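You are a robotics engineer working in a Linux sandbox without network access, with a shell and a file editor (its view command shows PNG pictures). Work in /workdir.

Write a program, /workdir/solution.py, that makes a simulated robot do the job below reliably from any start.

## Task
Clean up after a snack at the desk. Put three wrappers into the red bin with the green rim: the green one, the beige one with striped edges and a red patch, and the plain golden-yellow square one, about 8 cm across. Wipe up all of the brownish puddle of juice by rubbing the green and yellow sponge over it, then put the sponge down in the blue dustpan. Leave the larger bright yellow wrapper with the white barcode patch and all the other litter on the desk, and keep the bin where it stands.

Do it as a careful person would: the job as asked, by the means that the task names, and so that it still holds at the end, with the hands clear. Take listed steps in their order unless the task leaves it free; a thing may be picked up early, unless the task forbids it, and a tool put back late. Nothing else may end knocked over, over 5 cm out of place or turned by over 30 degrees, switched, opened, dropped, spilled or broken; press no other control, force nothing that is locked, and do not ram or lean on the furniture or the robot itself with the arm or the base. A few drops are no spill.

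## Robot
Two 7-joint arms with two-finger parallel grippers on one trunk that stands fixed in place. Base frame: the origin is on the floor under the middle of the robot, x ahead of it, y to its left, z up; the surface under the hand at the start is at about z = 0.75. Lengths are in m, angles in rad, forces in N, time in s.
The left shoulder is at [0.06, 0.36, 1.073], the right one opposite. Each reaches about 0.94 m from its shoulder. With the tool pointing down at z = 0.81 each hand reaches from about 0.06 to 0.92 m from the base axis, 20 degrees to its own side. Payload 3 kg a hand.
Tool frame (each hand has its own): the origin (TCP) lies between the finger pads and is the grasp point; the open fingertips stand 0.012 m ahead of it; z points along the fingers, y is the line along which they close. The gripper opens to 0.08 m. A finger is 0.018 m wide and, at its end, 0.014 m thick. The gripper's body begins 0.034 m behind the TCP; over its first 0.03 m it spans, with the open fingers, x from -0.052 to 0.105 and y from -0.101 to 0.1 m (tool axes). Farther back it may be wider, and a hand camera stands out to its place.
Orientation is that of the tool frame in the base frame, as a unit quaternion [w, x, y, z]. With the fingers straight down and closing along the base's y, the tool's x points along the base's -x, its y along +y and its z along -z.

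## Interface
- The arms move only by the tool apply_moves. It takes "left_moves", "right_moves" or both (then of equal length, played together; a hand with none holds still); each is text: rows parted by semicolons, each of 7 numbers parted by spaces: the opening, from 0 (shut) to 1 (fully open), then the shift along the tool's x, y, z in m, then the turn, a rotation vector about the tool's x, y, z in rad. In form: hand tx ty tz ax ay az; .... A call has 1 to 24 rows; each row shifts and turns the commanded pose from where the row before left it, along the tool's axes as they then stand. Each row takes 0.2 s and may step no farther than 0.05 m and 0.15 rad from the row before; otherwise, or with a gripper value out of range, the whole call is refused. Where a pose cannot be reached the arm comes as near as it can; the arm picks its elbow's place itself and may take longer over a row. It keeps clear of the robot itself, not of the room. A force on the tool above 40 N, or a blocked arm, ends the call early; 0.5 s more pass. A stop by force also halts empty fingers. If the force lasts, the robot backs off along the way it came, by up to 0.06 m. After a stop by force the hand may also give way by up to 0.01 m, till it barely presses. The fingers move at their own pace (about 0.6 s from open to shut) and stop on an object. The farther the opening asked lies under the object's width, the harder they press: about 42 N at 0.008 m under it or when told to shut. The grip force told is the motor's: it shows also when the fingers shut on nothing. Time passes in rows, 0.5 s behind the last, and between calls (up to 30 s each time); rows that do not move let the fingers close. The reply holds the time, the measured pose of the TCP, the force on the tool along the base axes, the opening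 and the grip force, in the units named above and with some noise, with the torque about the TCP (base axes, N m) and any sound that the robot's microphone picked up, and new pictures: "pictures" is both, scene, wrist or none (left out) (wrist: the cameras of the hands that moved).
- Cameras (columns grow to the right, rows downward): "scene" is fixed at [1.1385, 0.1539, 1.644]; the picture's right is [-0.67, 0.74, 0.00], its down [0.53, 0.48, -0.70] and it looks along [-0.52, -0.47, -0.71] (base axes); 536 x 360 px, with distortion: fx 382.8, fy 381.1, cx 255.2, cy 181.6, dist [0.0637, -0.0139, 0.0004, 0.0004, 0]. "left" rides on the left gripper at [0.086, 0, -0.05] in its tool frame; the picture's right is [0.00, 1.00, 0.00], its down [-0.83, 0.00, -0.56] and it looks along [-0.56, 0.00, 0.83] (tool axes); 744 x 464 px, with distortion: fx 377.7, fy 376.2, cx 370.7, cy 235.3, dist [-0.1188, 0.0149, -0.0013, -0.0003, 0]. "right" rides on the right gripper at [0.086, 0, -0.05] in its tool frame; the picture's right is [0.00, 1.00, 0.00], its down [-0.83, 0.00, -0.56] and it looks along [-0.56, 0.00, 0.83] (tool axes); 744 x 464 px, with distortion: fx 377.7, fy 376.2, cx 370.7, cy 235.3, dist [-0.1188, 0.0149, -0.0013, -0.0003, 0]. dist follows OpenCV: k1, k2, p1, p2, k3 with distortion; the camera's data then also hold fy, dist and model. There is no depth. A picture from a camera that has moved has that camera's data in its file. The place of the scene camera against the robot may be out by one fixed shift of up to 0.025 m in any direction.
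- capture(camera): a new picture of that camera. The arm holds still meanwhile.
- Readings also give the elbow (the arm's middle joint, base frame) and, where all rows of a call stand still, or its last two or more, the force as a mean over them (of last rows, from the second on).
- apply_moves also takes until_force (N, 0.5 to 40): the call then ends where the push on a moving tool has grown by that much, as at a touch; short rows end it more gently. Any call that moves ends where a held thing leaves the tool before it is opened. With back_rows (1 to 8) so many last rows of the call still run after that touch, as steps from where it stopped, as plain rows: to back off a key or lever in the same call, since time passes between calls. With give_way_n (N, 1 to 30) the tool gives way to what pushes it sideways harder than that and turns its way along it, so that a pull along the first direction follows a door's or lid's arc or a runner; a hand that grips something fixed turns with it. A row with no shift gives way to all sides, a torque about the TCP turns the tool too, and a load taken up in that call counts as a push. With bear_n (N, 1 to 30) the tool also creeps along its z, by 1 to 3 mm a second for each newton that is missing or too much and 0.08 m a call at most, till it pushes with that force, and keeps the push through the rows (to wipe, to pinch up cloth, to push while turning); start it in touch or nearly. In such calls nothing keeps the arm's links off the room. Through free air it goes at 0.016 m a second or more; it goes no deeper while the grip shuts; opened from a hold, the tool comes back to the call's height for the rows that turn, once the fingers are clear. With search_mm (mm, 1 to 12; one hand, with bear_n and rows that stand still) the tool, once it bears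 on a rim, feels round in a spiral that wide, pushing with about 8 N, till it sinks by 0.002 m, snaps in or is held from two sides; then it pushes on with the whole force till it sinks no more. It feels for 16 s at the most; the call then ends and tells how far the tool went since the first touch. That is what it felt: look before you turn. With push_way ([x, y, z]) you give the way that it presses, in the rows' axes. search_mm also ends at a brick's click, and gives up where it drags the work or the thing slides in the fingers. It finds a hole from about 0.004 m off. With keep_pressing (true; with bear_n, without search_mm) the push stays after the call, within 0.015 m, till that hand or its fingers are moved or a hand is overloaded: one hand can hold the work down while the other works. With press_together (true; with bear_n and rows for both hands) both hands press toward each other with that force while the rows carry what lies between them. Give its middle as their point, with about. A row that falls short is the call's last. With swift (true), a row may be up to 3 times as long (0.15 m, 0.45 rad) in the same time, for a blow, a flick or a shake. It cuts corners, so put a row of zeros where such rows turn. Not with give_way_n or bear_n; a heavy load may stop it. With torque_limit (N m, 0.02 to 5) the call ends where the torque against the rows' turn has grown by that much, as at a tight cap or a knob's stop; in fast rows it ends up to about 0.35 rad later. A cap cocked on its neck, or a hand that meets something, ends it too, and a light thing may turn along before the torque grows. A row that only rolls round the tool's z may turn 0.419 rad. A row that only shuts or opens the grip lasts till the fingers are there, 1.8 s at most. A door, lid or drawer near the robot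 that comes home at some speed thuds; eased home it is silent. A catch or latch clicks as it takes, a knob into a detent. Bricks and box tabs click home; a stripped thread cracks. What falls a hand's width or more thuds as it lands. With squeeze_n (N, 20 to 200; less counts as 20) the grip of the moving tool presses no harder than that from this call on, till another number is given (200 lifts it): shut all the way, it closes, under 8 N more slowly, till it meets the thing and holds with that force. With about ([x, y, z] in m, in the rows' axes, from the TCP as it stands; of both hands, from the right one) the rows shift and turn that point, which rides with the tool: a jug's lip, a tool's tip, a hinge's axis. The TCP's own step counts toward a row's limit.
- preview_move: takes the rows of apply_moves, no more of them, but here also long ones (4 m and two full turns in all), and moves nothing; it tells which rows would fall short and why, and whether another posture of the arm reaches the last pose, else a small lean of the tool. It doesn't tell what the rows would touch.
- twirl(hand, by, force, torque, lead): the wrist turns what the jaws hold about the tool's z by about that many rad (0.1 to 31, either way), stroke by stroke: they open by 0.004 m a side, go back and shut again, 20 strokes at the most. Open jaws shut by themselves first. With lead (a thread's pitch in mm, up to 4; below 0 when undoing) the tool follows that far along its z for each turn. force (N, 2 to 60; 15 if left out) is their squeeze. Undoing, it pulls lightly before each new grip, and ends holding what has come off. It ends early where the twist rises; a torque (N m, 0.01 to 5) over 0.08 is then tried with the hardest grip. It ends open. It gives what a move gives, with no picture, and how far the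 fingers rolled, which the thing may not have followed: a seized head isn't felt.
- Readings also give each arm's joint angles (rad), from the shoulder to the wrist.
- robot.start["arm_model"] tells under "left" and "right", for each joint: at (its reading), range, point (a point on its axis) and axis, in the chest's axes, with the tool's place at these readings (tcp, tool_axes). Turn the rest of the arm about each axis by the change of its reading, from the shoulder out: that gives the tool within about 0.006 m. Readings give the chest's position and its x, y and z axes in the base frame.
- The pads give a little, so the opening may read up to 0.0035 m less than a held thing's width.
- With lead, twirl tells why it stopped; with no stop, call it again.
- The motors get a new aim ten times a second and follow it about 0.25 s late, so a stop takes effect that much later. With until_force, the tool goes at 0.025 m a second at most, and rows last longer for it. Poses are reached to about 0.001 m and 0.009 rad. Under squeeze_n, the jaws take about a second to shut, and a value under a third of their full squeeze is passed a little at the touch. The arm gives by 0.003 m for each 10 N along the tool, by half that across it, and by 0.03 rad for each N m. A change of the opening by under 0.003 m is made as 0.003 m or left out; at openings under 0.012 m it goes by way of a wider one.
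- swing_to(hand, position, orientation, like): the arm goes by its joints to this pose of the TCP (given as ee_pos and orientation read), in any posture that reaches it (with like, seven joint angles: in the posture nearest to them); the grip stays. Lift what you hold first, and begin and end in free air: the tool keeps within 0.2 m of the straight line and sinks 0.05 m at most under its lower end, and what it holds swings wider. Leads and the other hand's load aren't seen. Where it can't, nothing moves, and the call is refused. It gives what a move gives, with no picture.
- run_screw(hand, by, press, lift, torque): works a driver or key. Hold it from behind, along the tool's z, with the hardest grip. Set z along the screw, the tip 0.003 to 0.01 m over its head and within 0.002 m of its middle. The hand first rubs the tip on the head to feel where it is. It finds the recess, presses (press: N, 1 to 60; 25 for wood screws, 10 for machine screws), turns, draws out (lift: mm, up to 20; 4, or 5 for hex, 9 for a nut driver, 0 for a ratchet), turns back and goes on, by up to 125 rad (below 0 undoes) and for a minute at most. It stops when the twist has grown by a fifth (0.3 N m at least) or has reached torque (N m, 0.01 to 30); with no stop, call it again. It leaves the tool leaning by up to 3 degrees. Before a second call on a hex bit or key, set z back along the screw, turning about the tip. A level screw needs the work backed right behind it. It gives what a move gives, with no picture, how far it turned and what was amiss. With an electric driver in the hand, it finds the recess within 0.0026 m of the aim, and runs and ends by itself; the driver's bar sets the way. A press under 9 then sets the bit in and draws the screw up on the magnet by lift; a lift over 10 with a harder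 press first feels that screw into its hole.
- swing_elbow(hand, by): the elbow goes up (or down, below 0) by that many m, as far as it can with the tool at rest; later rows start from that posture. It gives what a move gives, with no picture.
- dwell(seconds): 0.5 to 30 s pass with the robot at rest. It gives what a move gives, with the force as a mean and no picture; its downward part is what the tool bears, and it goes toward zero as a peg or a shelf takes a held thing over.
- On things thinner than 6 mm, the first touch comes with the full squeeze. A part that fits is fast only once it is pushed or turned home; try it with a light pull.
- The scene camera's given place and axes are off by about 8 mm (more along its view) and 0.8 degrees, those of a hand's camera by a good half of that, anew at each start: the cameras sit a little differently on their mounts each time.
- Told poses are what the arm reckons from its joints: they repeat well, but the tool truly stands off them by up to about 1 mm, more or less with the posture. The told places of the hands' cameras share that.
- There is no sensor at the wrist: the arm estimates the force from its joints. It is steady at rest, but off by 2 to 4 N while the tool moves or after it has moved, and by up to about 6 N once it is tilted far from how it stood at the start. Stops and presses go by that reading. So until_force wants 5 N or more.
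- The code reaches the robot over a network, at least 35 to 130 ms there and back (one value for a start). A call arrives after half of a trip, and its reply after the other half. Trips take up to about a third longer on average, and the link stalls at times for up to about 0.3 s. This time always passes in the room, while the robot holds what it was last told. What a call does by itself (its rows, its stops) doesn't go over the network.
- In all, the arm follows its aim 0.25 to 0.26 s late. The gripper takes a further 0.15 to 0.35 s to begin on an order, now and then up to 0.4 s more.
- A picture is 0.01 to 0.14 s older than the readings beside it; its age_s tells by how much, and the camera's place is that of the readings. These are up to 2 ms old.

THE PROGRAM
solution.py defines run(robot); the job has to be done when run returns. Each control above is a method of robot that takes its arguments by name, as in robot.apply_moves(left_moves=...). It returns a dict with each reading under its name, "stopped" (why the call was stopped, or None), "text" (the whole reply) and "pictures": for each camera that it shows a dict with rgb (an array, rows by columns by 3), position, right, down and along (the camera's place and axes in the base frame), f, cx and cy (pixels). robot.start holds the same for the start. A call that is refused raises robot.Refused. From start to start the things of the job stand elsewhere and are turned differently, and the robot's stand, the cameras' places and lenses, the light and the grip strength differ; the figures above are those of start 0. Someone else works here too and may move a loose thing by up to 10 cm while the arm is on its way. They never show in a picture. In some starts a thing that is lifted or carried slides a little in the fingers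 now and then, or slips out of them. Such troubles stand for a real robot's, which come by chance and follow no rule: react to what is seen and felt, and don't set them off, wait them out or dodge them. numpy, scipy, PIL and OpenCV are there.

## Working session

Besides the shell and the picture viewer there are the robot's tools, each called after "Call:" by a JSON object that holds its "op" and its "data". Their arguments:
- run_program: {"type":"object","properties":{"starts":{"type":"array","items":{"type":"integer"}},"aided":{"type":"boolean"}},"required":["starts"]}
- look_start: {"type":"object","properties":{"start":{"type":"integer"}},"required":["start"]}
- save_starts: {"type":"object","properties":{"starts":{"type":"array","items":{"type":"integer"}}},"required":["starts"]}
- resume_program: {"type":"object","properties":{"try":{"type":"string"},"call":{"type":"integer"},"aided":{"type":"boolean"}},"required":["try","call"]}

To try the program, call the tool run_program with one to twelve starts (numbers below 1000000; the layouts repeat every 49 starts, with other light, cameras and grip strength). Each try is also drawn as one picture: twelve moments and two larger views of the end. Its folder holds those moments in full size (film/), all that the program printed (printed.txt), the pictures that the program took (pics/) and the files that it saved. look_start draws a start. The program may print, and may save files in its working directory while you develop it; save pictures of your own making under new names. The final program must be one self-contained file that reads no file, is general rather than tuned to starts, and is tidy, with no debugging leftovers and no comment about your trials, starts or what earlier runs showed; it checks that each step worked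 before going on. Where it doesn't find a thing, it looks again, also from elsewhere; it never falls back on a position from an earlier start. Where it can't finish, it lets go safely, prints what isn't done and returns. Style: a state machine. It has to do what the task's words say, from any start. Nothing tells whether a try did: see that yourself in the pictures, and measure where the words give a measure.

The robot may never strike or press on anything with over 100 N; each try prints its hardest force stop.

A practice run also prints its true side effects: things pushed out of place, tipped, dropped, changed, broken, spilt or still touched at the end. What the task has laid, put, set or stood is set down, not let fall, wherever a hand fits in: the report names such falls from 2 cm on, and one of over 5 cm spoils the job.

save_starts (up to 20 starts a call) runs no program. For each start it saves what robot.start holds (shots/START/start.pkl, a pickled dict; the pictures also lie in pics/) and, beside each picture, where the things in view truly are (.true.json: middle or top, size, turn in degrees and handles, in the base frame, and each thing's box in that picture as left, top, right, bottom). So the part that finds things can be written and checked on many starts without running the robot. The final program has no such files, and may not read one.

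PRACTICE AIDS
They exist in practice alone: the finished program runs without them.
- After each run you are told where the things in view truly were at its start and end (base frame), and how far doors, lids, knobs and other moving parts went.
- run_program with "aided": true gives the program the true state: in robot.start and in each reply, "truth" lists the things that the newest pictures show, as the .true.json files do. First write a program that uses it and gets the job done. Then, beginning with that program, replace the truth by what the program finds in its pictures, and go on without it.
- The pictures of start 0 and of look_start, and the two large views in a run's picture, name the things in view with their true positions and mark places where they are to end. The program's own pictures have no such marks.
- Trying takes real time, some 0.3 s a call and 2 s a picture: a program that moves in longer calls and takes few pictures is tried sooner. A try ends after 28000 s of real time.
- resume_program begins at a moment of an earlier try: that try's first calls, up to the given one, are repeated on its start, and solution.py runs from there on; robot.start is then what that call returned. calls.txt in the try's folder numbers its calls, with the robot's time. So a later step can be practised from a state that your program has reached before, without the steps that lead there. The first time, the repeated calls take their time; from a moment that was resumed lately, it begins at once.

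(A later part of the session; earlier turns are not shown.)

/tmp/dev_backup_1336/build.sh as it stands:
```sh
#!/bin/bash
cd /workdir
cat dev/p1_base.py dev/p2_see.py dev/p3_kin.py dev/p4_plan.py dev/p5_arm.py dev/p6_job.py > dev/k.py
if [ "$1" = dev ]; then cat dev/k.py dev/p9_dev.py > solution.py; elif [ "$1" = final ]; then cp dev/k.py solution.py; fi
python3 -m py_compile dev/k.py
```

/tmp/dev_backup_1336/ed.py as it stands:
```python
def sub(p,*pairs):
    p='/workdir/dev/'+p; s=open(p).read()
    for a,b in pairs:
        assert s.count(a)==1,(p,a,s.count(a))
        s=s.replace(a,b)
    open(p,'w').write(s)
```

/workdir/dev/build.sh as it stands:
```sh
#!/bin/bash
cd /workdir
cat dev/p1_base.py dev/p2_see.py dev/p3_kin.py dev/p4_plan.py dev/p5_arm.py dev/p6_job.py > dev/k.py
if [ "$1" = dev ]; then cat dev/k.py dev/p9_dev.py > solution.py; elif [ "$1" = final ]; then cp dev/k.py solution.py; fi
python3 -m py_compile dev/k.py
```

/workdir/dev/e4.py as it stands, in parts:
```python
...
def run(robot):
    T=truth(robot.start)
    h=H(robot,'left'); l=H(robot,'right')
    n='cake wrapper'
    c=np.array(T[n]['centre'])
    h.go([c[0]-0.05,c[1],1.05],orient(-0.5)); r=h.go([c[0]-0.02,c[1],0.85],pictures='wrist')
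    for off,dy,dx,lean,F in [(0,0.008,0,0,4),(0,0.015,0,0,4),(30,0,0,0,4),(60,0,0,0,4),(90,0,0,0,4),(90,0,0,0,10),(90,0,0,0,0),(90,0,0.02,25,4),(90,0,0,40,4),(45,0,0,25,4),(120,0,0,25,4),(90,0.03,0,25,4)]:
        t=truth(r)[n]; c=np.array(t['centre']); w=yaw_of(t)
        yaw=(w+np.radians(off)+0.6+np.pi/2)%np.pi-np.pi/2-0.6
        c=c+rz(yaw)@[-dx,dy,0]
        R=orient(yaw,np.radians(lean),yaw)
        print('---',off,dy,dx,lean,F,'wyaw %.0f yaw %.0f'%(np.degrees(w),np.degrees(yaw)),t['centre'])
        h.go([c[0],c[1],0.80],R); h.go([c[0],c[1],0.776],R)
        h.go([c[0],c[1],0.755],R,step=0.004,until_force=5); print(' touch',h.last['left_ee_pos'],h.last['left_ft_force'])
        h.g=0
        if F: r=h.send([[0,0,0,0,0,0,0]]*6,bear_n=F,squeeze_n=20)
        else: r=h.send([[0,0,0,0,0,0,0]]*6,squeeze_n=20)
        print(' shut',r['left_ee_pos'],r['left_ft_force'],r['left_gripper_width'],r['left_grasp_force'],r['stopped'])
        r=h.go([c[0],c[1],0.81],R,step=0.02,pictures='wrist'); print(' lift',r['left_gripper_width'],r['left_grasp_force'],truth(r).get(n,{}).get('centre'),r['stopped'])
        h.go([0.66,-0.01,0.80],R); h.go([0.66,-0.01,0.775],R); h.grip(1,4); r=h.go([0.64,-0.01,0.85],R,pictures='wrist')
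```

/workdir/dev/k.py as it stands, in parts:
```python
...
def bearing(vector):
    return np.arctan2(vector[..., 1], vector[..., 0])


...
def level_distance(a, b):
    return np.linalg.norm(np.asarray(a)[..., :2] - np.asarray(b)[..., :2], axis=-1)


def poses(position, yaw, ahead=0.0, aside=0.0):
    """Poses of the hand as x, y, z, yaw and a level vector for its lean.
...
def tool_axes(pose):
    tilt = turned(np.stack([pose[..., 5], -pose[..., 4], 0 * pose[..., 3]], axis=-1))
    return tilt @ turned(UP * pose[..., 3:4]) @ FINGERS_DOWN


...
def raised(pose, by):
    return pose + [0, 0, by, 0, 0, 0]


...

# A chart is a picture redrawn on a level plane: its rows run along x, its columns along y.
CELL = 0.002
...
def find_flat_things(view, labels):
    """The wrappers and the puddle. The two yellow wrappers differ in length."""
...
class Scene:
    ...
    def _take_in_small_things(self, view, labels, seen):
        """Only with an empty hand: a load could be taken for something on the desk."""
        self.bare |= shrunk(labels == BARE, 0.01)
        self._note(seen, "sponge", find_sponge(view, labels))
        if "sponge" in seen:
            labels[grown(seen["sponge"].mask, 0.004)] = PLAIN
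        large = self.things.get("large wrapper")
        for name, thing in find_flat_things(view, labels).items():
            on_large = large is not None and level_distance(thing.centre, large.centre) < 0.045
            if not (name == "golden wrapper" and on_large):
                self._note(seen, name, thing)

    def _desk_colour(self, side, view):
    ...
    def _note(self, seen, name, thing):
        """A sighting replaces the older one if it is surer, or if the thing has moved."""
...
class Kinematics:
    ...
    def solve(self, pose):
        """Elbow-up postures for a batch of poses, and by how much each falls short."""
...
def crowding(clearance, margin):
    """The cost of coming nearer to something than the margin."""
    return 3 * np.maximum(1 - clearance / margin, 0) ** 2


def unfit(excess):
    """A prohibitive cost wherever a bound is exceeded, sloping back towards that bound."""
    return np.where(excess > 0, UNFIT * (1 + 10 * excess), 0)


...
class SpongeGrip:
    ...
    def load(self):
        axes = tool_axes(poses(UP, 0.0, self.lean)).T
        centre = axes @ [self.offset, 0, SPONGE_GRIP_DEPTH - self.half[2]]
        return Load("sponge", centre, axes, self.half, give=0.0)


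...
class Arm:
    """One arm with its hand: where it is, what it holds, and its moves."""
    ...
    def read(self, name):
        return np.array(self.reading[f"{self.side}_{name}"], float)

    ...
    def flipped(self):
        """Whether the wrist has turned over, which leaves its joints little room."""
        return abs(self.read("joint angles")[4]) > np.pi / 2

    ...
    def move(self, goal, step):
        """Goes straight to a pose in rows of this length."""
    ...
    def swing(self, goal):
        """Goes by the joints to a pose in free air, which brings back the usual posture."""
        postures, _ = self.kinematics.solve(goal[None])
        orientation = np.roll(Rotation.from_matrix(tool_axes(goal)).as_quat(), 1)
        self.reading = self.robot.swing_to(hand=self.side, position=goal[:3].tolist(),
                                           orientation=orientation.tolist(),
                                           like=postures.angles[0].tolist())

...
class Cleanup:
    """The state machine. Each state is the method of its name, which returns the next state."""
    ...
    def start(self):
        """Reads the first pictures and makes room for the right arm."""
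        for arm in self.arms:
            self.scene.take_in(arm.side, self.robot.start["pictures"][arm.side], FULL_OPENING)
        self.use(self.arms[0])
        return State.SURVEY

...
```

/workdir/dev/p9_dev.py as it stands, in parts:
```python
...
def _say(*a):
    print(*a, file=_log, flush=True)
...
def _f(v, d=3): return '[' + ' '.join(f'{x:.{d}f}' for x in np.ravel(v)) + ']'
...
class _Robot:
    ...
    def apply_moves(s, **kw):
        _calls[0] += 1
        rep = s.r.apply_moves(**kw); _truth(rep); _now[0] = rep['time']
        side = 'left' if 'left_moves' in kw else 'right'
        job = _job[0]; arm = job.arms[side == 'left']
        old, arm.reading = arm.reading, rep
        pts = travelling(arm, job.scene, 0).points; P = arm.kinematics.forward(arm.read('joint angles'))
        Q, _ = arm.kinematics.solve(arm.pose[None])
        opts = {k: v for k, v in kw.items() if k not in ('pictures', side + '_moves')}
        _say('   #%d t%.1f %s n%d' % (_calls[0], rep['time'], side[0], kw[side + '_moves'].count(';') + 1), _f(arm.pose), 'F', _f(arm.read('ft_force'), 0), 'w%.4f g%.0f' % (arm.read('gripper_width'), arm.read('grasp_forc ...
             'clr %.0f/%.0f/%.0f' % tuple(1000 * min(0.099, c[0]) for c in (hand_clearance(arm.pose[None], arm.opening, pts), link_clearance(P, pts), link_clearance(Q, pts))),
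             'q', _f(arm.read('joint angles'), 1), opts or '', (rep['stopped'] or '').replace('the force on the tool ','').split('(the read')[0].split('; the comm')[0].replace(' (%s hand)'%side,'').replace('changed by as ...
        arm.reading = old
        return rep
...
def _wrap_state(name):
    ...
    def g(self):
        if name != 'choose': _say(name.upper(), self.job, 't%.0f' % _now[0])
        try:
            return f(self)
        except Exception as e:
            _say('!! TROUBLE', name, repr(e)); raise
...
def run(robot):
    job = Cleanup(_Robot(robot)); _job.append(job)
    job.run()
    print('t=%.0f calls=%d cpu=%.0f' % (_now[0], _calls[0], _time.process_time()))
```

```bash
cd /workdir/dev; cat > /tmp/e5.py <<'E'
import sys; sys.path.insert(0,'/workdir/dev')
from ed import sub
sub('p2_see.py',
('''        large = self.things.get("large wrapper")
        for name, thing in find_flat_things(view, labels).items():
            on_large = large is not None and level_distance(thing.centre, large.centre) < 0.045
            if not (name == "golden wrapper" and on_large):
                self._note(seen, name, thing)
''','''        for name, thing in find_flat_things(view, labels).items():
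            if all(level_distance(thing.centre, self.things[other].centre) > 0.045
                   for other in LOOK_ALIKES.get(name, ()) if other in self.things):
                self._note(seen, name, thing)
'''),
('''# A chart is a picture''','''# What a wrapper can be mistaken for when only a part of that thing shows.
LOOK_ALIKES = {"green wrapper": ["sponge"], "golden wrapper": ["sponge", "large wrapper"]}

# A chart is a picture'''))
E
python3 /tmp/e5.py
cat > p8_fault.py <<'E'

# ======================= fault injection (practice only) =======================
_FAULTS = __FAULTS__
_st = {'state': '', 'n': 0, 'todo': []}
def _enter(self, name):
    _st['state'], _st['n'] = name, 0
    for f in list(_st['todo']):
        if f[0] == 'shift' and f[1] == name and f[2] == self.job and f[3] in self.scene.things:
            t = self.scene.things[f[3]]; t.centre = t.centre + [f[4], f[5], 0]
            if t.mask is not None: t.mask = np.roll(t.mask, (round(f[4] / CELL), round(f[5] / CELL)), (0, 1))
            _st['todo'].remove(f); _say('!! INJECT', f)
def _inject(r, kw):
    _st['n'] += 1
    for f in _st['todo']:
        if f[0] == 'drop' and (f[1], f[2], f[3]) == (_st['state'], _job[0].job, _st['n']):
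            _st['todo'].remove(f); key = 'left_moves' if 'left_moves' in kw else 'right_moves'
            rows = kw[key].split(';'); k = max(1, int(len(rows) * f[4])); op = rows[0].split()[0]
            rep = r.apply_moves(**{key: ';'.join(rows[:k])}); _say('!! INJECT', f, _f(rep[key[:-6] + '_ee_pos']))
            r.apply_moves(**{key: ';'.join(['1 0 0 0 0 0 0'] * 4)})
            rep = r.apply_moves(**{key: ';'.join([op + ' 0 0 0 0 0 0'] * 4)})
            if f[5]: return r.apply_moves(**{key: ';'.join(rows[k:])})
            rep['stopped'] = 'stopped in row %d: the held thing left the tool' % k
            return rep
    return r.apply_moves(**kw)
def _arm_faults(robot):
    key = min(_FAULTS, key=lambda k: np.linalg.norm(np.subtract(k, [*robot.start['right_ee_pos'], *robot.start['left_ee_pos']])))
    _st['todo'] = list(_FAULTS[key])
    if ('flip',) in _st['todo']:
        global strain
        Kinematics.MOST_FOREARM_ROLL = 2.8
        def strain(arm, postures, shortfall):
            slack = np.minimum(postures.angles - arm.kinematics.low, arm.kinematics.high - postures.angles)
            return 0.2 * crowding(slack, 0.3).sum(axis=1) + unfit(shortfall - 0.0015) + 0.6 * (postures.angles[:, 6] > 0) * (_st['state'] in ('wipe', 'take_sponge'))
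E
cat > mkfault.py <<'E'
"""usage: mkfault.py '{700: [...], ...}' -> solution.py with injected faults"""
import sys,os,pickle
F=eval(sys.argv[1]); T={}
for s,f in F.items():
    st=pickle.load(open(f'/workdir/shots/{s}/start.pkl','rb')); T[tuple(float(x) for x in [*st['right_ee_pos'],*st['left_ee_pos']])]=f
assert len(T)==len(F)
os.system('/workdir/dev/build.sh')
d=open('/workdir/dev/p9_dev.py').read()
for a,b in (('rep = s.r.apply_moves(**kw)','rep = _inject(s.r, kw)'),("        try:\n            return f(self)","        _enter(self, name)\n        try:\n            return f(self)"),("    job = Cleanup(_Robot","    _arm_faults(robot)\n    job = Cleanup(_Robot")):
    assert d.count(a)==1,a; d=d.replace(a,b)
open('/workdir/solution.py','w').write(open('/workdir/dev/k.py').read()+open('/workdir/dev/p8_fault.py').read().replace('__FAULTS__',repr(T))+d)
E
cp ../runs/024_start1993/solution.py /workdir/dev/final_024.py
python3 mkfault.py "{
700:[('drop','discard_wrapper','green wrapper',1,0.4,0),('drop','wipe','puddle',1,0.7,0)],
701:[('drop','discard_wrapper','beige wrapper',1,0.5,0),('drop','check_puddle','puddle',1,0.6,0)],
702:[('drop','discard_wrapper','golden wrapper',1,0.4,1),('drop','stow_sponge','sponge',1,0.5,0)],
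703:[('drop','discard_wrapper','green wrapper',1,0.9,1),('drop','wipe','puddle',5,0.3,0)],
704:[('drop','discard_wrapper','beige wrapper',2,0.5,0),('drop','stow_sponge','sponge',2,0.5,0)],
705:[('shift','pinch_wrapper','green wrapper','green wrapper',-0.06,-0.07),('shift','take_sponge','puddle','sponge',-0.07,0.05),('shift','discard_wrapper','beige wrapper','bin',-0.07,0.06),('shift','stow_sponge','sponge','dustpan',-0.08,0.05)],
706:[('shift','pinch_wrapper','golden wrapper','golden wrapper',0.09,-0.03),('shift','discard_wrapper','green wrapper','bin',0.05,-0.08),('shift','stow_sponge','sponge','dustpan',0.03,-0.09)],
714:[('flip',)],
707:[('drop','discard_wrapper','golden wrapper',1,0.75,0),('drop','stow_sponge','sponge',1,0.25,0)],
708:[('drop','discard_wrapper','beige wrapper',1,0.25,1),('drop','stow_sponge','sponge',1,0.9,0)],
}" && python3 -m py_compile ../solution.py
```

```text
(no output)
```

Call:
{"op": "run_program", "data": {"starts": [700,701,702,703,704,705,706,707,708,714], "aided": true}}

```text
start 700: the program ran to its end; ended at 255 s after 116 calls; force stops 1, the hardest at 40 N; side effects: none; picture: runs/025_start700/film.png
truly, at the start (base frame, m): toffee wrapper middle [0.333, -0.065, 0.757], turned 117.0 degrees; red bin middle [0.746, -0.298, 0.849], turned -91.0 degrees; pea snack wrapper middle [0.53, -0.07, 0.755], turned -107.0 degrees; cake wrapper middle [0.827, -0.096, 0.754], turned -59.0 degrees; sponge middle [0.511, -0.27, 0.766]; desk dustpan middle [0.793, -0.589, 0.778], turned 111.0 degrees; wafer wrapper middle [0.47, -0.443, 0.756], turned -39.0 degrees
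truly, at the end (base frame, m): toffee wrapper middle [0.739, -0.329, 0.769]; red bin middle [0.746, -0.298, 0.849], turned -91.0 degrees; pea snack wrapper middle [0.753, -0.265, 0.758]; cake wrapper middle [0.741, -0.301, 0.761]; sponge middle [0.807, -0.637, 0.769]; desk dustpan middle [0.793, -0.589, 0.778], turned 111.0 degrees
DISCARD_WRAPPER: the green wrapper slipped out
WIPE: the sponge slipped out
t=255 calls=112 cpu=32

start 701: the program ran to its end; ended at 283 s after 124 calls; force stops 0; side effects: none; picture: runs/025_start701/film.png
truly, at the start (base frame, m): toffee wrapper middle [0.331, -0.02, 0.757], turned 50.0 degrees; red bin middle [0.706, -0.274, 0.849], turned 177.0 degrees; pea snack wrapper middle [0.549, -0.027, 0.755], turned 13.0 degrees; cake wrapper middle [0.801, 0.001, 0.754], turned 33.0 degrees; sponge middle [0.518, -0.229, 0.766]; desk dustpan middle [0.803, -0.57, 0.778], turned -30.0 degrees; green bin ring middle [0.706, -0.274, 0.938], turned 177.0 degrees
truly, at the end (base frame, m): toffee wrapper middle [0.706, -0.284, 0.782]; red bin middle [0.706, -0.274, 0.849], turned 177.0 degrees; pea snack wrapper middle [0.682, -0.28, 0.758]; cake wrapper middle [0.701, -0.284, 0.767]; sponge middle [0.754, -0.547, 0.769], turned -23.0 degrees; desk dustpan middle [0.803, -0.57, 0.778], turned -30.0 degrees; green bin ring middle [0.706, -0.274, 0.938], turned 177.0 degrees
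DISCARD_WRAPPER: the beige wrapper slipped out
CHECK_PUDDLE: the sponge slipped out
t=283 calls=120 cpu=33

start 702: the program ran to its end; ended at 295 s after 129 calls; force stops 0; side effects: none; picture: runs/025_start702/film.png
truly, at the start (base frame, m): toffee wrapper middle [0.385, -0.086, 0.757], turned 11.0 degrees; red bin middle [0.78, -0.25, 0.849], turned -90.0 degrees; pea snack wrapper middle [0.739, 0.009, 0.755], turned -41.0 degrees; cake wrapper middle [0.866, -0.021, 0.754], turned 102.0 degrees; sponge middle [0.578, -0.171, 0.766]; desk dustpan middle [0.836, -0.535, 0.778], turned 76.0 degrees; wafer wrapper middle [0.52, -0.393, 0.756], turned -39.0 degrees; green bin ring middle [0.78, -0.25, 0.938], turned -90.0 degrees
truly, at the end (base frame, m): toffee wrapper middle [0.768, -0.233, 0.779]; red bin middle [0.78, -0.25, 0.849], turned -90.0 degrees; pea snack wrapper middle [0.752, -0.248, 0.759]; cake wrapper middle [0.791, -0.243, 0.763]; sponge middle [0.817, -0.586, 0.769], turned -111.0 degrees; desk dustpan middle [0.836, -0.535, 0.778], turned 76.0 degrees
CHECK_BIN: the golden wrapper lies beside the bin
STOW_SPONGE: the sponge slipped out
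t=295 calls=124 cpu=35

start 703: the program ran to its end; ended at 460 s after 233 calls; force stops 0; side effects: none; picture: runs/025_start703/film.png
truly, at the start (base frame, m): toffee wrapper middle [0.354, -0.05, 0.757], turned -44.0 degrees; red bin middle [0.73, -0.3, 0.849], turned -90.0 degrees; pea snack wrapper middle [0.539, -0.084, 0.755], turned 6.0 degrees; cake wrapper middle [0.752, -0.06, 0.754], turned -75.0 degrees; sponge middle [0.545, -0.265, 0.766]; desk dustpan middle [0.758, -0.549, 0.778], turned -88.0 degrees; green bin ring middle [0.73, -0.3, 0.938], turned -90.0 degrees
truly, at the end (base frame, m): toffee wrapper middle [0.73, -0.303, 0.776]; red bin middle [0.73, -0.3, 0.849], turned -90.0 degrees; pea snack wrapper middle [0.712, -0.276, 0.758]; cake wrapper middle [0.732, -0.306, 0.762]; sponge middle [0.475, -0.177, 0.766], turned 25.0 degrees; desk dustpan middle [0.758, -0.549, 0.778], turned -88.0 degrees
CHECK_BIN: the green wrapper lies beside the bin
CHECK_PUDDLE: it found no way there; nothing moved
CHECK_PUDDLE: it found no way there; nothing moved
CHECK_PUDDLE: it found no way there; nothing moved
CHECK_PUDDLE: it found no way there; nothing moved
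CHECK_PUDDLE: it found no way there; nothing moved
CHECK_PUDDLE: it found no way there; nothing moved
STOW_SPONGE: it found no way there; nothing moved
STOW_SPONGE: it found no way there; nothing moved
STOW_SPONGE: it found no way there; nothing moved
STOW_SPONGE: it found no way there; nothing moved
STOW_SPONGE: it found no way there; nothing moved
STOW_SPONGE: it found no way there; nothing moved
Not done: the puddle is not wiped up.
Not done: the sponge is not in the dustpan.
t=460 calls=228 cpu=39

start 704: the program ran to its end; ended at 477 s after 229 calls; force stops 0; side effects: sponge tipped; picture: runs/025_start704/film.png
truly, at the start (base frame, m): toffee wrapper middle [0.339, -0.018, 0.757], turned -158.0 degrees; red bin middle [0.78, -0.25, 0.849], turned -90.0 degrees; pea snack wrapper middle [0.501, -0.054, 0.755], turned 179.0 degrees; cake wrapper middle [0.724, 0.012, 0.754], turned -116.0 degrees; sponge middle [0.545, -0.152, 0.766]; desk dustpan middle [0.797, -0.544, 0.778], turned -164.0 degrees; green bin ring middle [0.78, -0.25, 0.938], turned -90.0 degrees
truly, at the end (base frame, m): toffee wrapper middle [0.783, -0.26, 0.77]; red bin middle [0.78, -0.25, 0.849], turned -90.0 degrees; pea snack wrapper middle [0.803, -0.265, 0.76]; cake wrapper middle [0.773, -0.042, 0.757]; sponge middle [0.839, -0.528, 0.769], turned -163.0 degrees; desk dustpan middle [0.797, -0.544, 0.778], turned -164.0 degrees
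DISCARD_WRAPPER: the beige wrapper slipped out
CHECK_BIN: the beige wrapper does not show in the bin
CHECK_BIN: the beige wrapper does not show in the bin
CHECK_BIN: the beige wrapper does not show in the bin
CHECK_BIN: the beige wrapper does not show in the bin
CHECK_BIN: the beige wrapper does not show in the bin
STOW_SPONGE: the sponge slipped out
Not done: the beige wrapper is not in the bin.
t=477 calls=225 cpu=77

start 705: the program ran to its end; ended at 234 s after 111 calls; force stops 0; side effects: none; picture: runs/025_start705/film.png
truly, at the start (base frame, m): toffee wrapper middle [0.402, -0.151, 0.757], turned -122.0 degrees; red bin middle [0.765, -0.281, 0.849], turned -93.0 degrees; pea snack wrapper middle [0.609, -0.016, 0.755], turned -166.0 degrees; cake wrapper middle [0.761, -0.028, 0.754], turned -174.0 degrees; sponge middle [0.567, -0.2, 0.766]; desk dustpan middle [0.902, -0.581, 0.778], turned -33.0 degrees; wafer wrapper middle [0.52, -0.443, 0.756], turned -39.0 degrees; green bin ring middle [0.765, -0.281, 0.938], turned -93.0 degrees
truly, at the end (base frame, m): toffee wrapper middle [0.737, -0.332, 0.769]; red bin middle [0.765, -0.281, 0.849], turned -93.0 degrees; pea snack wrapper middle [0.8, -0.283, 0.759]; cake wrapper middle [0.761, -0.271, 0.762]; sponge middle [0.843, -0.547, 0.769]; desk dustpan middle [0.902, -0.581, 0.778], turned -33.0 degrees
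STOW_SPONGE: the dustpan cannot be seen past the sponge
t=234 calls=111 cpu=32

start 706: the program ran to its end; ended at 186 s after 87 calls; force stops 0; side effects: none; picture: runs/025_start706/film.png
truly, at the start (base frame, m): toffee wrapper middle [0.296, -0.034, 0.757], turned -114.0 degrees; red bin middle [0.747, -0.279, 0.849], turned 175.0 degrees; pea snack wrapper middle [0.502, -0.017, 0.755], turned 13.0 degrees; cake wrapper middle [0.832, -0.044, 0.754], turned -121.0 degrees; sponge middle [0.525, -0.227, 0.766]; desk dustpan middle [0.879, -0.613, 0.778], turned -149.0 degrees; green bin ring middle [0.747, -0.279, 0.938], turned 175.0 degrees; wafer wrapper middle [0.47, -0.443, 0.756], turned -39.0 degrees
truly, at the end (base frame, m): toffee wrapper middle [0.775, -0.266, 0.77]; red bin middle [0.747, -0.279, 0.849], turned 175.0 degrees; pea snack wrapper middle [0.713, -0.27, 0.759]; cake wrapper middle [0.752, -0.286, 0.76]; sponge middle [0.909, -0.57, 0.769], turned 1.0 degrees; desk dustpan middle [0.879, -0.613, 0.778], turned -149.0 degrees
t=186 calls=87 cpu=25

start 707: the program ran to its end; ended at 373 s after 172 calls; force stops 0; side effects: none; picture: runs/025_start707/film.png
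truly, at the start (base frame, m): toffee wrapper middle [0.43, 0.026, 0.757], turned 64.0 degrees; red bin middle [0.83, -0.262, 0.849], turned 86.0 degrees; pea snack wrapper middle [0.596, -0.05, 0.755], turned -132.0 degrees; cake wrapper middle [0.881, -0.072, 0.754], turned 180.0 degrees; sponge middle [0.598, -0.208, 0.766]; desk dustpan middle [0.851, -0.56, 0.778], turned 25.0 degrees; wafer wrapper middle [0.52, -0.393, 0.756], turned -39.0 degrees
truly, at the end (base frame, m): toffee wrapper middle [0.874, -0.58, 0.797]; red bin middle [0.83, -0.262, 0.849], turned 86.0 degrees; pea snack wrapper middle [0.85, -0.267, 0.759]; cake wrapper middle [0.823, -0.262, 0.764]; sponge middle [0.805, -0.583, 0.769], turned 18.0 degrees; desk dustpan middle [0.851, -0.56, 0.778], turned 25.0 degrees
DISCARD_WRAPPER: the golden wrapper slipped out
DISCARD_WRAPPER: the bin cannot be seen past the golden wrapper
DISCARD_WRAPPER: the bin cannot be seen past the golden wrapper
DISCARD_WRAPPER: the bin cannot be seen past the golden wrapper
STOW_SPONGE: the sponge slipped out
Not done: the golden wrapper is not in the bin.
t=373 calls=168 cpu=52

start 708: the program ran to its end; ended at 273 s after 130 calls; force stops 0; side effects: wrapper wafer was pushed out of place; picture: runs/025_start708/film.png
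truly, at the start (base frame, m): toffee wrapper middle [0.474, -0.094, 0.757], turned 77.0 degrees; red bin middle [0.786, -0.235, 0.849], turned -113.0 degrees; pea snack wrapper middle [0.731, -0.012, 0.755], turned -40.0 degrees; cake wrapper middle [0.858, 0.014, 0.754], turned -101.0 degrees; sponge middle [0.57, -0.216, 0.766]; desk dustpan middle [0.876, -0.56, 0.778], turned 110.0 degrees; green bin ring middle [0.786, -0.235, 0.938], turned -113.0 degrees
truly, at the end (base frame, m): toffee wrapper middle [0.794, -0.235, 0.772]; red bin middle [0.786, -0.235, 0.849], turned -113.0 degrees; pea snack wrapper middle [0.772, -0.198, 0.76]; cake wrapper middle [0.785, -0.247, 0.763]; sponge middle [0.876, -0.612, 0.769], turned -34.0 degrees; desk dustpan middle [0.876, -0.56, 0.778], turned 110.0 degrees
CHECK_BIN: the beige wrapper lies beside the bin
STOW_SPONGE: the sponge slipped out
t=273 calls=125 cpu=35

start 714: the program ran to its end; ended at 189 s after 86 calls; force stops 0; side effects: none; picture: runs/025_start714/film.png
truly, at the start (base frame, m): toffee wrapper middle [0.329, -0.035, 0.757], turned 33.0 degrees; red bin middle [0.785, -0.234, 0.849], turned -86.0 degrees; pea snack wrapper middle [0.517, -0.045, 0.755], turned -138.0 degrees; cake wrapper middle [0.775, -0.002, 0.754], turned 54.0 degrees; sponge middle [0.569, -0.174, 0.766]; desk dustpan middle [0.867, -0.466, 0.778], turned 178.0 degrees; green bin ring middle [0.785, -0.234, 0.938], turned -86.0 degrees; wafer wrapper middle [0.47, -0.393, 0.756], turned -39.0 degrees
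truly, at the end (base frame, m): toffee wrapper middle [0.784, -0.24, 0.774]; red bin middle [0.785, -0.234, 0.849], turned -86.0 degrees; pea snack wrapper middle [0.804, -0.263, 0.758]; cake wrapper middle [0.789, -0.224, 0.762]; sponge middle [0.91, -0.462, 0.769], turned 17.0 degrees; desk dustpan middle [0.867, -0.466, 0.778], turned 178.0 degrees
t=189 calls=86 cpu=25
```

```bash
cd /workdir; awk '/^TAKE_SPONGE/{p=1} p' runs/025_start703/log.txt | grep -v TRUTH | cut -c1-185 | sed -E 's/ F \[[^]]*\]//; s/right hand out of reach.*/SHORT/' | head -78
```

```text
TAKE_SPONGE puddle t162
  plan_look r cost 0.1 [0.729 -0.486 1.049 -0.010 -0.372 -0.016] {'ahead': -0.372, 'aside': -0.019, 'further': 1.018} 0.3s
   #75 t164.5 r n7 [0.729 -0.486 1.050 -0.010 -0.376 -0.014] w0.0794 g0 clr 99/99/99 q [-0.2 0.8 0.0 0.9 -0.1 1.8 -0.2]  
  LOOK #76 right eye [0.66 -0.48 1.12] | rail0.950, bin[0.725 -0.301] e5 part, dustpan[0.754 -0.495] e4, sponge[0.543 -0.264] e2 part
  plan_look r cost 0.0 [0.418 -0.276 1.023 0.127 -0.496 -0.060] {'ahead': -0.5, 'aside': 0.003, 'further': 1.0} 0.3s
   #77 t168.2 r n11 [0.417 -0.277 1.023 0.130 -0.496 -0.069] w0.0794 g0 clr 99/99/99 q [0.0 -0.2 0.2 2.4 0.1 1.5 0.0]  
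  LOOK #78 right eye [0.36 -0.28 1.10] | rail0.950, sponge[0.543 -0.263] e3, large[0.467 -0.434] e9, puddle[0.400 -0.279]
  plan_sponge_grip r cost 0.8 [0.538 -0.267 0.776 0.692 0.165 0.083] {'lean': 0.18, 'offset': 0.007, 'roll': -0.042} 0.3s
  plan_hover r cost 0.2 [0.519 -0.272 0.891 0.692 0.165 0.083] {'x': -0.019, 'y': -0.005, 'z': 0.115} 0.2s
   #79 t174.8 r n10 [0.519 -0.272 0.892 0.689 0.164 0.082] w0.0794 g0 clr 28/99/99 q [0.1 0.0 0.1 2.6 0.1 0.3 -0.6]  
  LOOK #80 right eye [0.45 -0.33 0.92] | rail0.950, sponge[0.543 -0.265] e2
  plan_sponge_grip r cost 0.7 [0.538 -0.270 0.776 0.697 0.179 0.076] {'lean': 0.186, 'offset': 0.006, 'roll': -0.057} 0.3s
   #81 t177.1 r n5 [0.538 -0.270 0.800 0.699 0.178 0.080] w0.0794 g0 clr 3/72/72 q [0.1 0.4 0.1 2.5 0.1 0.1 -0.6]  
   #82 t179.1 r n7 [0.538 -0.271 0.776 0.698 0.180 0.078] w0.0794 g0 clr -6/63/63 q [0.1 0.4 0.1 2.5 0.1 -0.0 -0.6] {'until_force': 5} 
   #83 t181.0 r n2 [0.538 -0.271 0.777 0.693 0.179 0.075] w0.0344 g8 clr 0/63/63 q [0.1 0.4 0.1 2.5 0.1 0.0 -0.6] {'squeeze_n': 200} 
   #84 t182.0 r n2 [0.538 -0.271 0.801 0.693 0.178 0.073] w0.0340 g8 clr 17/73/73 q [0.1 0.4 0.1 2.5 0.1 0.1 -0.6]  
WIPE puddle t182
  plan_wipe r cost 1.2 [0.396 -0.284 0.776 0.863 0.121 0.141] {} 0.3s
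  plan_hover r cost 0.6 [0.415 -0.281 0.889 0.863 0.121 0.141] {'x': 0.019, 'y': 0.003, 'z': 0.113} 0.2s
   #85 t184.8 r n8 [0.414 -0.281 0.889 0.860 0.127 0.140] w0.0340 g7 clr 99/99/99 q [-0.1 -0.2 0.4 2.9 0.6 0.3 -1.1]  
   #86 t186.0 r n3 [0.396 -0.285 0.802 0.869 0.116 0.144] w0.0340 g8 clr 75/99/99 q [-0.1 0.2 0.5 2.8 1.2 0.0 -1.7]  
   #87 t188.6 r n10 [0.396 -0.284 0.774 0.860 0.119 0.138] w0.0344 g9 clr 51/99/99 q [-0.5 0.5 0.9 2.7 1.4 -0.3 -2.0] {'until_force': 12} 
   #88 t194.0 r n24 [0.409 -0.271 0.773 0.862 0.125 0.135] w0.0344 g9 clr 51/99/99 q [-0.3 0.4 0.7 2.7 1.2 -0.2 -1.8]  
!! INJECT ('drop', 'wipe', 'puddle', 5, 0.3, 0) [0.373 -0.285 0.774]
   #89 t200.8 r n24 [0.373 -0.285 0.774 0.862 0.126 0.144] w0.0346 g9 clr 45/99/99 q [-0.7 0.6 1.1 2.8 1.2 -0.4 -1.9]  stopped in row 7: the held thing left the tool
   #90 t206.2 r n24 [0.408 -0.271 0.771 0.868 0.117 0.143] w0.0344 g10 clr 49/99/99 q [-0.3 0.4 0.7 2.7 1.3 -0.2 -1.8]  
   #91 t211.6 r n24 [0.406 -0.269 0.772 0.862 0.115 0.143] w0.0344 g9 clr 50/99/99 q [-0.3 0.5 0.7 2.6 1.9 -0.2 -2.4]  
   #92 t212.7 r n2 [0.407 -0.270 0.796 0.862 0.116 0.141] w0.0340 g9 clr 74/99/99 q [-0.6 0.5 1.0 2.5 2.0 -0.3 -2.6]  
CHECK_PUDDLE puddle t213
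  plan_look r cost 0.1 [0.470 -0.254 0.873 0.358 -0.197 -0.072] {'ahead': -0.21, 'aside': 0.002, 'further': 0.997} 0.3s
   #93 t215.2 r n7 [0.435 -0.264 0.832 0.623 -0.026 0.048] w0.0340 g8 clr 99/57/99 q [-0.2 0.5 0.5 2.2 2.8 -0.6 -3.2]   SHORT
   #94 t216.1 r n4 [0.435 -0.263 0.832 0.614 -0.026 0.048] w0.0340 g9 clr 99/57/99 q [-0.2 0.5 0.5 2.2 2.8 -0.6 -3.2]   SHORT
   #95 t216.9 r n4 [0.436 -0.263 0.832 0.606 -0.019 0.042] w0.0340 g8 clr 99/57/99 q [-0.1 0.5 0.5 2.2 2.8 -0.6 -3.2]   SHORT
  plan_hover r cost 0.0 [0.439 -0.261 0.942 0.606 -0.019 0.042] {'x': 0.003, 'y': 0.001, 'z': 0.11} 0.2s
!! TROUBLE check_puddle Refused('it found no way there; nothing moved')
RECOVER puddle t217
   #97 t218.3 r n3 [0.435 -0.264 0.840 0.606 -0.012 0.046] w0.0340 g9 clr 99/67/99 q [-0.2 0.5 0.5 2.2 2.9 -0.6 -3.2]   SHORT
   #98 t219.1 r n2 [0.434 -0.263 0.843 0.606 -0.012 0.046] w0.0340 g9 clr 99/69/99 q [-0.2 0.4 0.5 2.2 2.9 -0.6 -3.2]   SHORT
   #99 t219.9 r n2 [0.434 -0.263 0.846 0.606 -0.002 0.046] w0.0340 g8 clr 99/74/99 q [-0.2 0.4 0.5 2.2 2.9 -0.6 -3.2]   SHORT
WIPE puddle t220
  plan_wipe r cost 1.2 [0.396 -0.284 0.776 0.863 0.121 0.141] {} 0.3s
  plan_hover r cost 0.6 [0.414 -0.281 0.889 0.863 0.121 0.141] {'x': 0.018, 'y': 0.003, 'z': 0.113} 0.3s
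   #100 t222.7 r n4 [0.415 -0.280 0.889 0.862 0.124 0.143] w0.0340 g8 clr 99/99/99 q [-0.8 0.3 1.0 2.4 2.9 -0.5 -3.5]  
   #101 t223.9 r n3 [0.395 -0.284 0.801 0.860 0.116 0.141] w0.0340 g8 clr 74/99/99 q [-0.5 0.4 0.8 2.5 2.4 -0.3 -3.0]  
   #102 t226.8 r n11 [0.396 -0.285 0.772 0.873 0.120 0.145] w0.0344 g10 clr 50/99/99 q [-0.2 0.4 0.6 2.5 2.3 -0.2 -2.9] {'until_force': 12} 
   #103 t232.2 r n24 [0.408 -0.271 0.771 0.855 0.123 0.135] w0.0344 g9 clr 49/99/99 q [-0.2 0.5 0.6 2.5 2.1 -0.2 -2.7]  
   #104 t237.6 r n24 [0.406 -0.269 0.770 0.864 0.117 0.142] w0.0344 g10 clr 48/99/99 q [-0.2 0.5 0.6 2.5 2.2 -0.2 -2.8]  
   #105 t243.0 r n24 [0.409 -0.272 0.771 0.864 0.125 0.141] w0.0344 g9 clr 48/99/99 q [-0.2 0.4 0.6 2.5 2.0 -0.2 -2.5]  
   #106 t248.5 r n24 [0.406 -0.269 0.770 0.866 0.122 0.142] w0.0344 g10 clr 48/99/99 q [-0.2 0.4 0.6 2.5 2.1 -0.2 -2.7]  
   #107 t249.5 r n2 [0.407 -0.270 0.794 0.864 0.125 0.141] w0.0340 g8 clr 72/99/99 q [-0.4 0.4 0.8 2.5 2.2 -0.3 -2.8]  
CHECK_PUDDLE puddle t250
  plan_look r cost 0.0 [0.449 -0.223 0.872 0.859 -0.138 -0.164] {'ahead': -0.214, 'aside': -0.002, 'further': 0.996} 0.3s
   #108 t251.5 r n4 [0.428 -0.245 0.834 0.865 -0.014 -0.017] w0.0340 g8 clr 99/68/99 q [0.0 0.5 0.3 2.2 2.9 -0.6 -3.4]   SHORT
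   #109 t252.3 r n2 [0.428 -0.245 0.834 0.865 -0.014 -0.017] w0.0340 g9 clr 99/67/99 q [0.0 0.5 0.3 2.2 2.9 -0.6 -3.4]   SHORT
   #110 t253.2 r n2 [0.428 -0.244 0.834 0.865 -0.009 -0.024] w0.0340 g8 clr 99/69/99 q [0.1 0.5 0.3 2.2 2.8 -0.6 -3.4]   SHORT
  plan_hover r cost 0.0 [0.431 -0.243 0.944 0.865 -0.009 -0.024] {'x': 0.003, 'y': 0.002, 'z': 0.111} 0.2s
!! TROUBLE check_puddle Refused('it found no way there; nothing moved')
RECOVER puddle t253
   #112 t254.5 r n3 [0.427 -0.245 0.843 0.856 -0.001 -0.018] w0.0340 g9 clr 99/78/99 q [0.0 0.4 0.3 2.2 2.9 -0.6 -3.4]   SHORT
   #113 t255.3 r n2 [0.426 -0.246 0.845 0.865 0.008 -0.012] w0.0340 g9 clr 99/82/99 q [0.0 0.4 0.4 2.2 2.9 -0.6 -3.4]   SHORT
   #114 t256.1 r n2 [0.426 -0.245 0.847 0.865 0.013 -0.018] w0.0340 g9 clr 99/85/99 q [0.0 0.4 0.3 2.2 2.9 -0.6 -3.4]   SHORT
WIPE puddle t256
  plan_wipe r cost 1.1 [0.396 -0.284 0.776 0.865 0.121 0.142] {} 0.3s
  plan_hover r cost 0.6 [0.415 -0.281 0.889 0.865 0.121 0.142] {'x': 0.019, 'y': 0.003, 'z': 0.113} 0.2s
   #115 t258.6 r n2 [0.415 -0.282 0.890 0.857 0.120 0.143] w0.0340 g8 clr 99/99/99 q [-0.8 0.3 1.0 2.4 2.9 -0.5 -3.6]  
   #116 t259.9 r n3 [0.396 -0.285 0.801 0.864 0.119 0.143] w0.0340 g8 clr 75/99/99 q [-0.5 0.4 0.8 2.5 2.4 -0.3 -3.0]  
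   #117 t262.7 r n11 [0.396 -0.284 0.772 0.866 0.120 0.141] w0.0344 g10 clr 49/99/99 q [-0.2 0.4 0.6 2.5 2.3 -0.2 -2.9] {'until_force': 12} 
   #118 t268.1 r n24 [0.408 -0.271 0.770 0.864 0.127 0.140] w0.0344 g10 clr 48/99/99 q [-0.2 0.4 0.6 2.5 2.1 -0.2 -2.6]  
   #119 t273.6 r n24 [0.406 -0.269 0.771 0.869 0.114 0.139] w0.0344 g9 clr 50/99/99 q [-0.2 0.5 0.6 2.5 2.2 -0.2 -2.8]  
   #120 t279.0 r n24 [0.410 -0.272 0.771 0.863 0.128 0.143] w0.0344 g10 clr 48/99/99 q [-0.2 0.4 0.6 2.5 2.0 -0.2 -2.6]  
   #121 t284.5 r n24 [0.406 -0.270 0.770 0.864 0.115 0.143] w0.0344 g9 clr 49/99/99 q [-0.2 0.5 0.6 2.5 2.1 -0.2 -2.7]  
   #122 t286.3 r n2 [0.406 -0.269 0.794 0.864 0.116 0.142] w0.0340 g8 clr 72/99/99 q [-0.5 0.5 0.8 2.5 2.1 -0.3 -2.7]  
CHECK_PUDDLE puddle t286
  plan_look r cost 0.1 [0.471 -0.296 0.874 -0.240 -0.197 0.046] {'ahead': -0.203, 'aside': -0.002, 'further': 1.002} 0.3s
   #123 t288.6 r n12 [0.438 -0.283 0.833 0.312 -0.036 0.098] w0.0340 g8 clr 94/56/99 q [-0.3 0.5 0.6 2.2 2.9 -0.6 -3.0]   SHORT
   #124 t289.4 r n6 [0.438 -0.283 0.833 0.295 -0.035 0.096] w0.0340 g9 clr 94/56/99 q [-0.3 0.5 0.6 2.2 2.9 -0.6 -3.0]   SHORT
   #125 t290.3 r n6 [0.438 -0.284 0.834 0.277 -0.032 0.099] w0.0340 g8 clr 93/58/99 q [-0.3 0.5 0.5 2.2 2.9 -0.6 -3.0]   SHORT
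  plan_hover r cost 0.0 [0.441 -0.284 0.945 0.277 -0.032 0.099] {'x': 0.003, 'y': -0.0, 'z': 0.111} 0.2s
```

```bash
cd /workdir; grep -nE ' (188\.|211\.|212\.|215\.|216\.)' runs/025_start703/calls.txt; cat > /tmp/mk_test.sh <<'E'
#!/bin/bash
# usage: mk_test.sh body.py START  -> solution.py = library + body, with the start's arm model embedded
cd /workdir; dev/build.sh
python3 - "$1" "$2" <<'P'
import sys,pickle
st=pickle.load(open('/workdir/shots/%s/start.pkl'%sys.argv[2],'rb'))
import numpy as np
def plain(x):
    if isinstance(x,dict): return {k:plain(v) for k,v in x.items()}
    if isinstance(x,(list,tuple,np.ndarray)): return [plain(v) for v in x]
    if isinstance(x,np.generic): return x.item()
    return x
extra={k:plain(st[k]) for k in ('arm_model','chest position','chest axes')}
open('/workdir/solution.py','w').write(open('/workdir/dev/k.py').read()+'\n\nEXTRA=%r\n'%extra+'''
np.set_printoptions(suppress=True,precision=2,linewidth=170)
class _R:
    def __init__(s,r): s.r=r; s.start={**EXTRA,**r.start}
    def __getattr__(s,n): return getattr(s.r,n)
def show(a,t=''): print(t,a.pose,a.read('joint angles'),a.read('elbow'),a.reading.get('stopped'))
'''+open(sys.argv[1]).read())
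P
E
chmod +x /tmp/mk_test.sh; cat > /tmp/t1.py <<'E'
def run(robot):
    a=Arm(_R(robot),'right'); a.opening=0.0326; show(a,'start')
    p=a.pose
    for up in (0.11,):
        g=raised(p,up); P,_=a.kinematics.solve(g[None]); print('like',P.angles)
        q=np.roll(Rotation.from_matrix(tool_axes(g)).as_quat(),1).tolist()
    for k in range(2):
        a.reading=robot.swing_elbow(hand='right',by=0.1); show(a,'elbow'); print(a.reading['text'][:300].replace('\n',' | ') if k==0 else '')
    try:
        a.move(raised(p,0.1),0.02); show(a,'up')
        a.move(poses([0.47,-0.254,0.873],0.358,-0.21),0.03); show(a,'look')
    except Exception as e: print(repr(e)); show(a)
E
/tmp/mk_test.sh /tmp/t1.py 703
```

```text
90:90 188.6 s apply_moves
96:96 211.6 s apply_moves
97:97 212.7 s apply_moves
98:98 215.2 s apply_moves
99:99 216.1 s apply_moves
100:100 216.9 s apply_moves
```

Call:
{"op": "resume_program", "data": {"try": "025_start703", "call": 97, "aided": true}}

```text
start 703: the program ran to its end; ended at 219 s after 6 calls; force stops 0; side effects: sponge is still touched; picture: runs/026_start703/film.png
truly, at the start (base frame, m): toffee wrapper middle [0.354, -0.05, 0.757], turned -44.0 degrees; red bin middle [0.73, -0.3, 0.849], turned -90.0 degrees; pea snack wrapper middle [0.539, -0.084, 0.755], turned 6.0 degrees; cake wrapper middle [0.752, -0.06, 0.754], turned -75.0 degrees; sponge middle [0.545, -0.265, 0.766]; desk dustpan middle [0.758, -0.549, 0.778], turned -88.0 degrees; green bin ring middle [0.73, -0.3, 0.938], turned -90.0 degrees
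truly, at the end (base frame, m): toffee wrapper middle [0.73, -0.303, 0.776]; red bin middle [0.73, -0.3, 0.849], turned -90.0 degrees; pea snack wrapper middle [0.712, -0.276, 0.758]; cake wrapper middle [0.732, -0.306, 0.762]; sponge middle [0.427, -0.261, 0.878], turned 46.0 degrees; desk dustpan middle [0.758, -0.549, 0.778], turned -88.0 degrees; wafer wrapper middle [0.47, -0.443, 0.756], turned -39.0 degrees; green bin ring middle [0.73, -0.3, 0.938], turned -90.0 degrees
start [ 0.41 -0.27  0.8   0.86  0.11  0.14] [-0.57  0.5   0.98  2.54  1.97 -0.34 -2.56] [ 0.26 -0.41  1.33] None
like [[ 0.27 -0.29 -0.    2.94  0.31  0.36 -0.88]]
elbow [ 0.41 -0.27  0.8   0.86  0.12  0.14] [-0.57  0.5   0.98  2.54  1.97 -0.34 -2.57] [ 0.26 -0.41  1.33] None
time: 213.6 | left_ee_pos: [0.3793, 0.4313, 1.2006] | left_orientation: [0.0, 0.001, 1.0, 0.0] | left_ft_force: [0.6, 0.7, 1.0] | left_wrist_torque: [-0.02, 0.22, -0.21] | left_gripper_width: 0.08 | left_grasp_force: 0.0 | left_joint angles: [0.161, -0.77, -0.265, 2.4, -0.185, 1.496, -0.019] | left_elbow: [-0.0969,
elbow [ 0.41 -0.27  0.8   0.86  0.12  0.14] [-0.57  0.5   0.98  2.54  1.97 -0.34 -2.57] [ 0.26 -0.41  1.33] None

up [ 0.41 -0.27  0.9   0.86  0.12  0.14] [-1.04  0.46  1.44  2.45  2.43 -0.57 -3.05] [ 0.21 -0.45  1.35] None
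OutOfReach('the arm fell short')
 [ 0.42 -0.27  0.89  0.73  0.06  0.1 ] [-0.55  0.31  0.86  2.29  2.85 -0.57 -3.35] [ 0.22 -0.38  1.36] None
```

```bash
cat > /tmp/t1.py <<'E'
def run(robot):
    a=Arm(_R(robot),'right'); a.opening=0.0326; show(a,'start')
    p=a.pose
    rad=bearing(p[:3]-a.kinematics.shoulder)
    tries=[('same',p),('up3',raised(p,0.03)),('up11',raised(p,0.11)),('vert',poses(p[:3]+[0.05,0,0.1],p[3])),('far',poses(p[:3]+[0.12,0,0.1],p[3],0.18)),
           ('back',poses(p[:3]+[0.05,0,0.1],rad,-0.2)),('up25',raised(p,0.25)),('rest',a.rest)]
    for n,g in tries:
        P,_=a.kinematics.solve(g[None])
        try:
            a.swing(g); show(a,n); print('like',P.angles, a.reading['time']); print(a.reading['text'][-400:])
            if not a.flipped(): break
        except Exception as e: print(n,repr(e),P.angles)
E
/tmp/mk_test.sh /tmp/t1.py 703
```

```text
(no output)
```

Call:
{"op": "resume_program", "data": {"try": "025_start703", "call": 97, "aided": true}}

```text
start 703: the program ran to its end; ended at 214 s after 8 calls; force stops 0; side effects: sponge is still touched; picture: runs/027_start703/film.png
truly, at the start (base frame, m): toffee wrapper middle [0.354, -0.05, 0.757], turned -44.0 degrees; red bin middle [0.73, -0.3, 0.849], turned -90.0 degrees; pea snack wrapper middle [0.539, -0.084, 0.755], turned 6.0 degrees; cake wrapper middle [0.752, -0.06, 0.754], turned -75.0 degrees; sponge middle [0.545, -0.265, 0.766]; desk dustpan middle [0.758, -0.549, 0.778], turned -88.0 degrees; green bin ring middle [0.73, -0.3, 0.938], turned -90.0 degrees
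truly, at the end (base frame, m): toffee wrapper middle [0.73, -0.303, 0.776]; red bin middle [0.73, -0.3, 0.849], turned -90.0 degrees; pea snack wrapper middle [0.712, -0.276, 0.758]; cake wrapper middle [0.732, -0.306, 0.762]; sponge middle [0.412, -0.265, 0.784], turned 53.0 degrees; desk dustpan middle [0.758, -0.549, 0.778], turned -88.0 degrees; wafer wrapper middle [0.47, -0.443, 0.756], turned -39.0 degrees; green bin ring middle [0.73, -0.3, 0.938], turned -90.0 degrees
start [ 0.41 -0.27  0.8   0.86  0.11  0.14] [-0.57  0.5   0.98  2.54  1.97 -0.34 -2.56] [ 0.26 -0.41  1.33] None
same Refused('it found no way there; nothing moved') [[-0.14  0.23  0.55  2.8   1.06 -0.03 -1.53]]
up3 Refused('it found no way there; nothing moved') [[ 0.32  0.06  0.08  2.86  0.92  0.1  -1.38]]
up11 Refused('it found no way there; nothing moved') [[ 0.27 -0.29 -0.    2.94  0.31  0.36 -0.88]]
vert Refused('it found no way there; nothing moved') [[ 0.22 -0.08 -0.    2.7  -0.    0.52 -0.64]]
far Refused('it found no way there; nothing moved') [[ 0.1   0.06  0.09  2.57  0.28  0.39 -0.93]]
back Refused('it found no way there; nothing moved') [[ 0.23 -0.01 -0.    2.56 -0.01  0.79 -0.02]]
up25 Refused('it found no way there; nothing moved') [[ 0.2  -0.65  0.01  2.79  0.16  0.87 -0.75]]
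rest Refused('it found no way there; nothing moved') [[-0.22 -0.73 -0.    2.4   0.    1.47 -0.22]]
```

Call:
{"op": "resume_program", "data": {"try": "025_start703", "call": 100, "aided": true}}

```text
start 703: the program ran to its end; ended at 218 s after 8 calls; force stops 0; side effects: sponge is still touched; picture: runs/028_start703/film.png
truly, at the start (base frame, m): toffee wrapper middle [0.354, -0.05, 0.757], turned -44.0 degrees; red bin middle [0.73, -0.3, 0.849], turned -90.0 degrees; pea snack wrapper middle [0.539, -0.084, 0.755], turned 6.0 degrees; cake wrapper middle [0.752, -0.06, 0.754], turned -75.0 degrees; sponge middle [0.545, -0.265, 0.766]; desk dustpan middle [0.758, -0.549, 0.778], turned -88.0 degrees; green bin ring middle [0.73, -0.3, 0.938], turned -90.0 degrees
truly, at the end (base frame, m): toffee wrapper middle [0.73, -0.303, 0.776]; red bin middle [0.73, -0.3, 0.849], turned -90.0 degrees; pea snack wrapper middle [0.712, -0.276, 0.758]; cake wrapper middle [0.732, -0.306, 0.762]; sponge middle [0.44, -0.26, 0.818], turned 39.0 degrees; desk dustpan middle [0.758, -0.549, 0.778], turned -88.0 degrees; wafer wrapper middle [0.47, -0.443, 0.756], turned -39.0 degrees; green bin ring middle [0.73, -0.3, 0.938], turned -90.0 degrees
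start [ 0.44 -0.26  0.83  0.61 -0.02  0.04] [-0.15  0.47  0.46  2.17  2.84 -0.57 -3.22] [ 0.27 -0.35  1.32] None
same Refused('it found no way there; nothing moved') [[ 0.23  0.08  0.03  2.75  0.14  0.32 -0.48]]
up3 Refused('it found no way there; nothing moved') [[ 0.23 -0.02  0.02  2.76  0.11  0.41 -0.46]]
up11 Refused('it found no way there; nothing moved') [[ 0.22 -0.26  0.02  2.73  0.08  0.68 -0.43]]
vert Refused('it found no way there; nothing moved') [[ 0.22 -0.1   0.    2.59  0.    0.65 -0.38]]
far Refused('it found no way there; nothing moved') [[ 0.14  0.04  0.05  2.48  0.16  0.46 -0.55]]
back Refused('it found no way there; nothing moved') [[ 0.23 -0.01 -0.    2.44 -0.01  0.91 -0.02]]
up25 Refused('it found no way there; nothing moved') [[ 0.23 -0.49  0.01  2.54  0.05  1.11 -0.4 ]]
rest Refused('it found no way there; nothing moved') [[-0.22 -0.73 -0.    2.4   0.    1.47 -0.22]]
```

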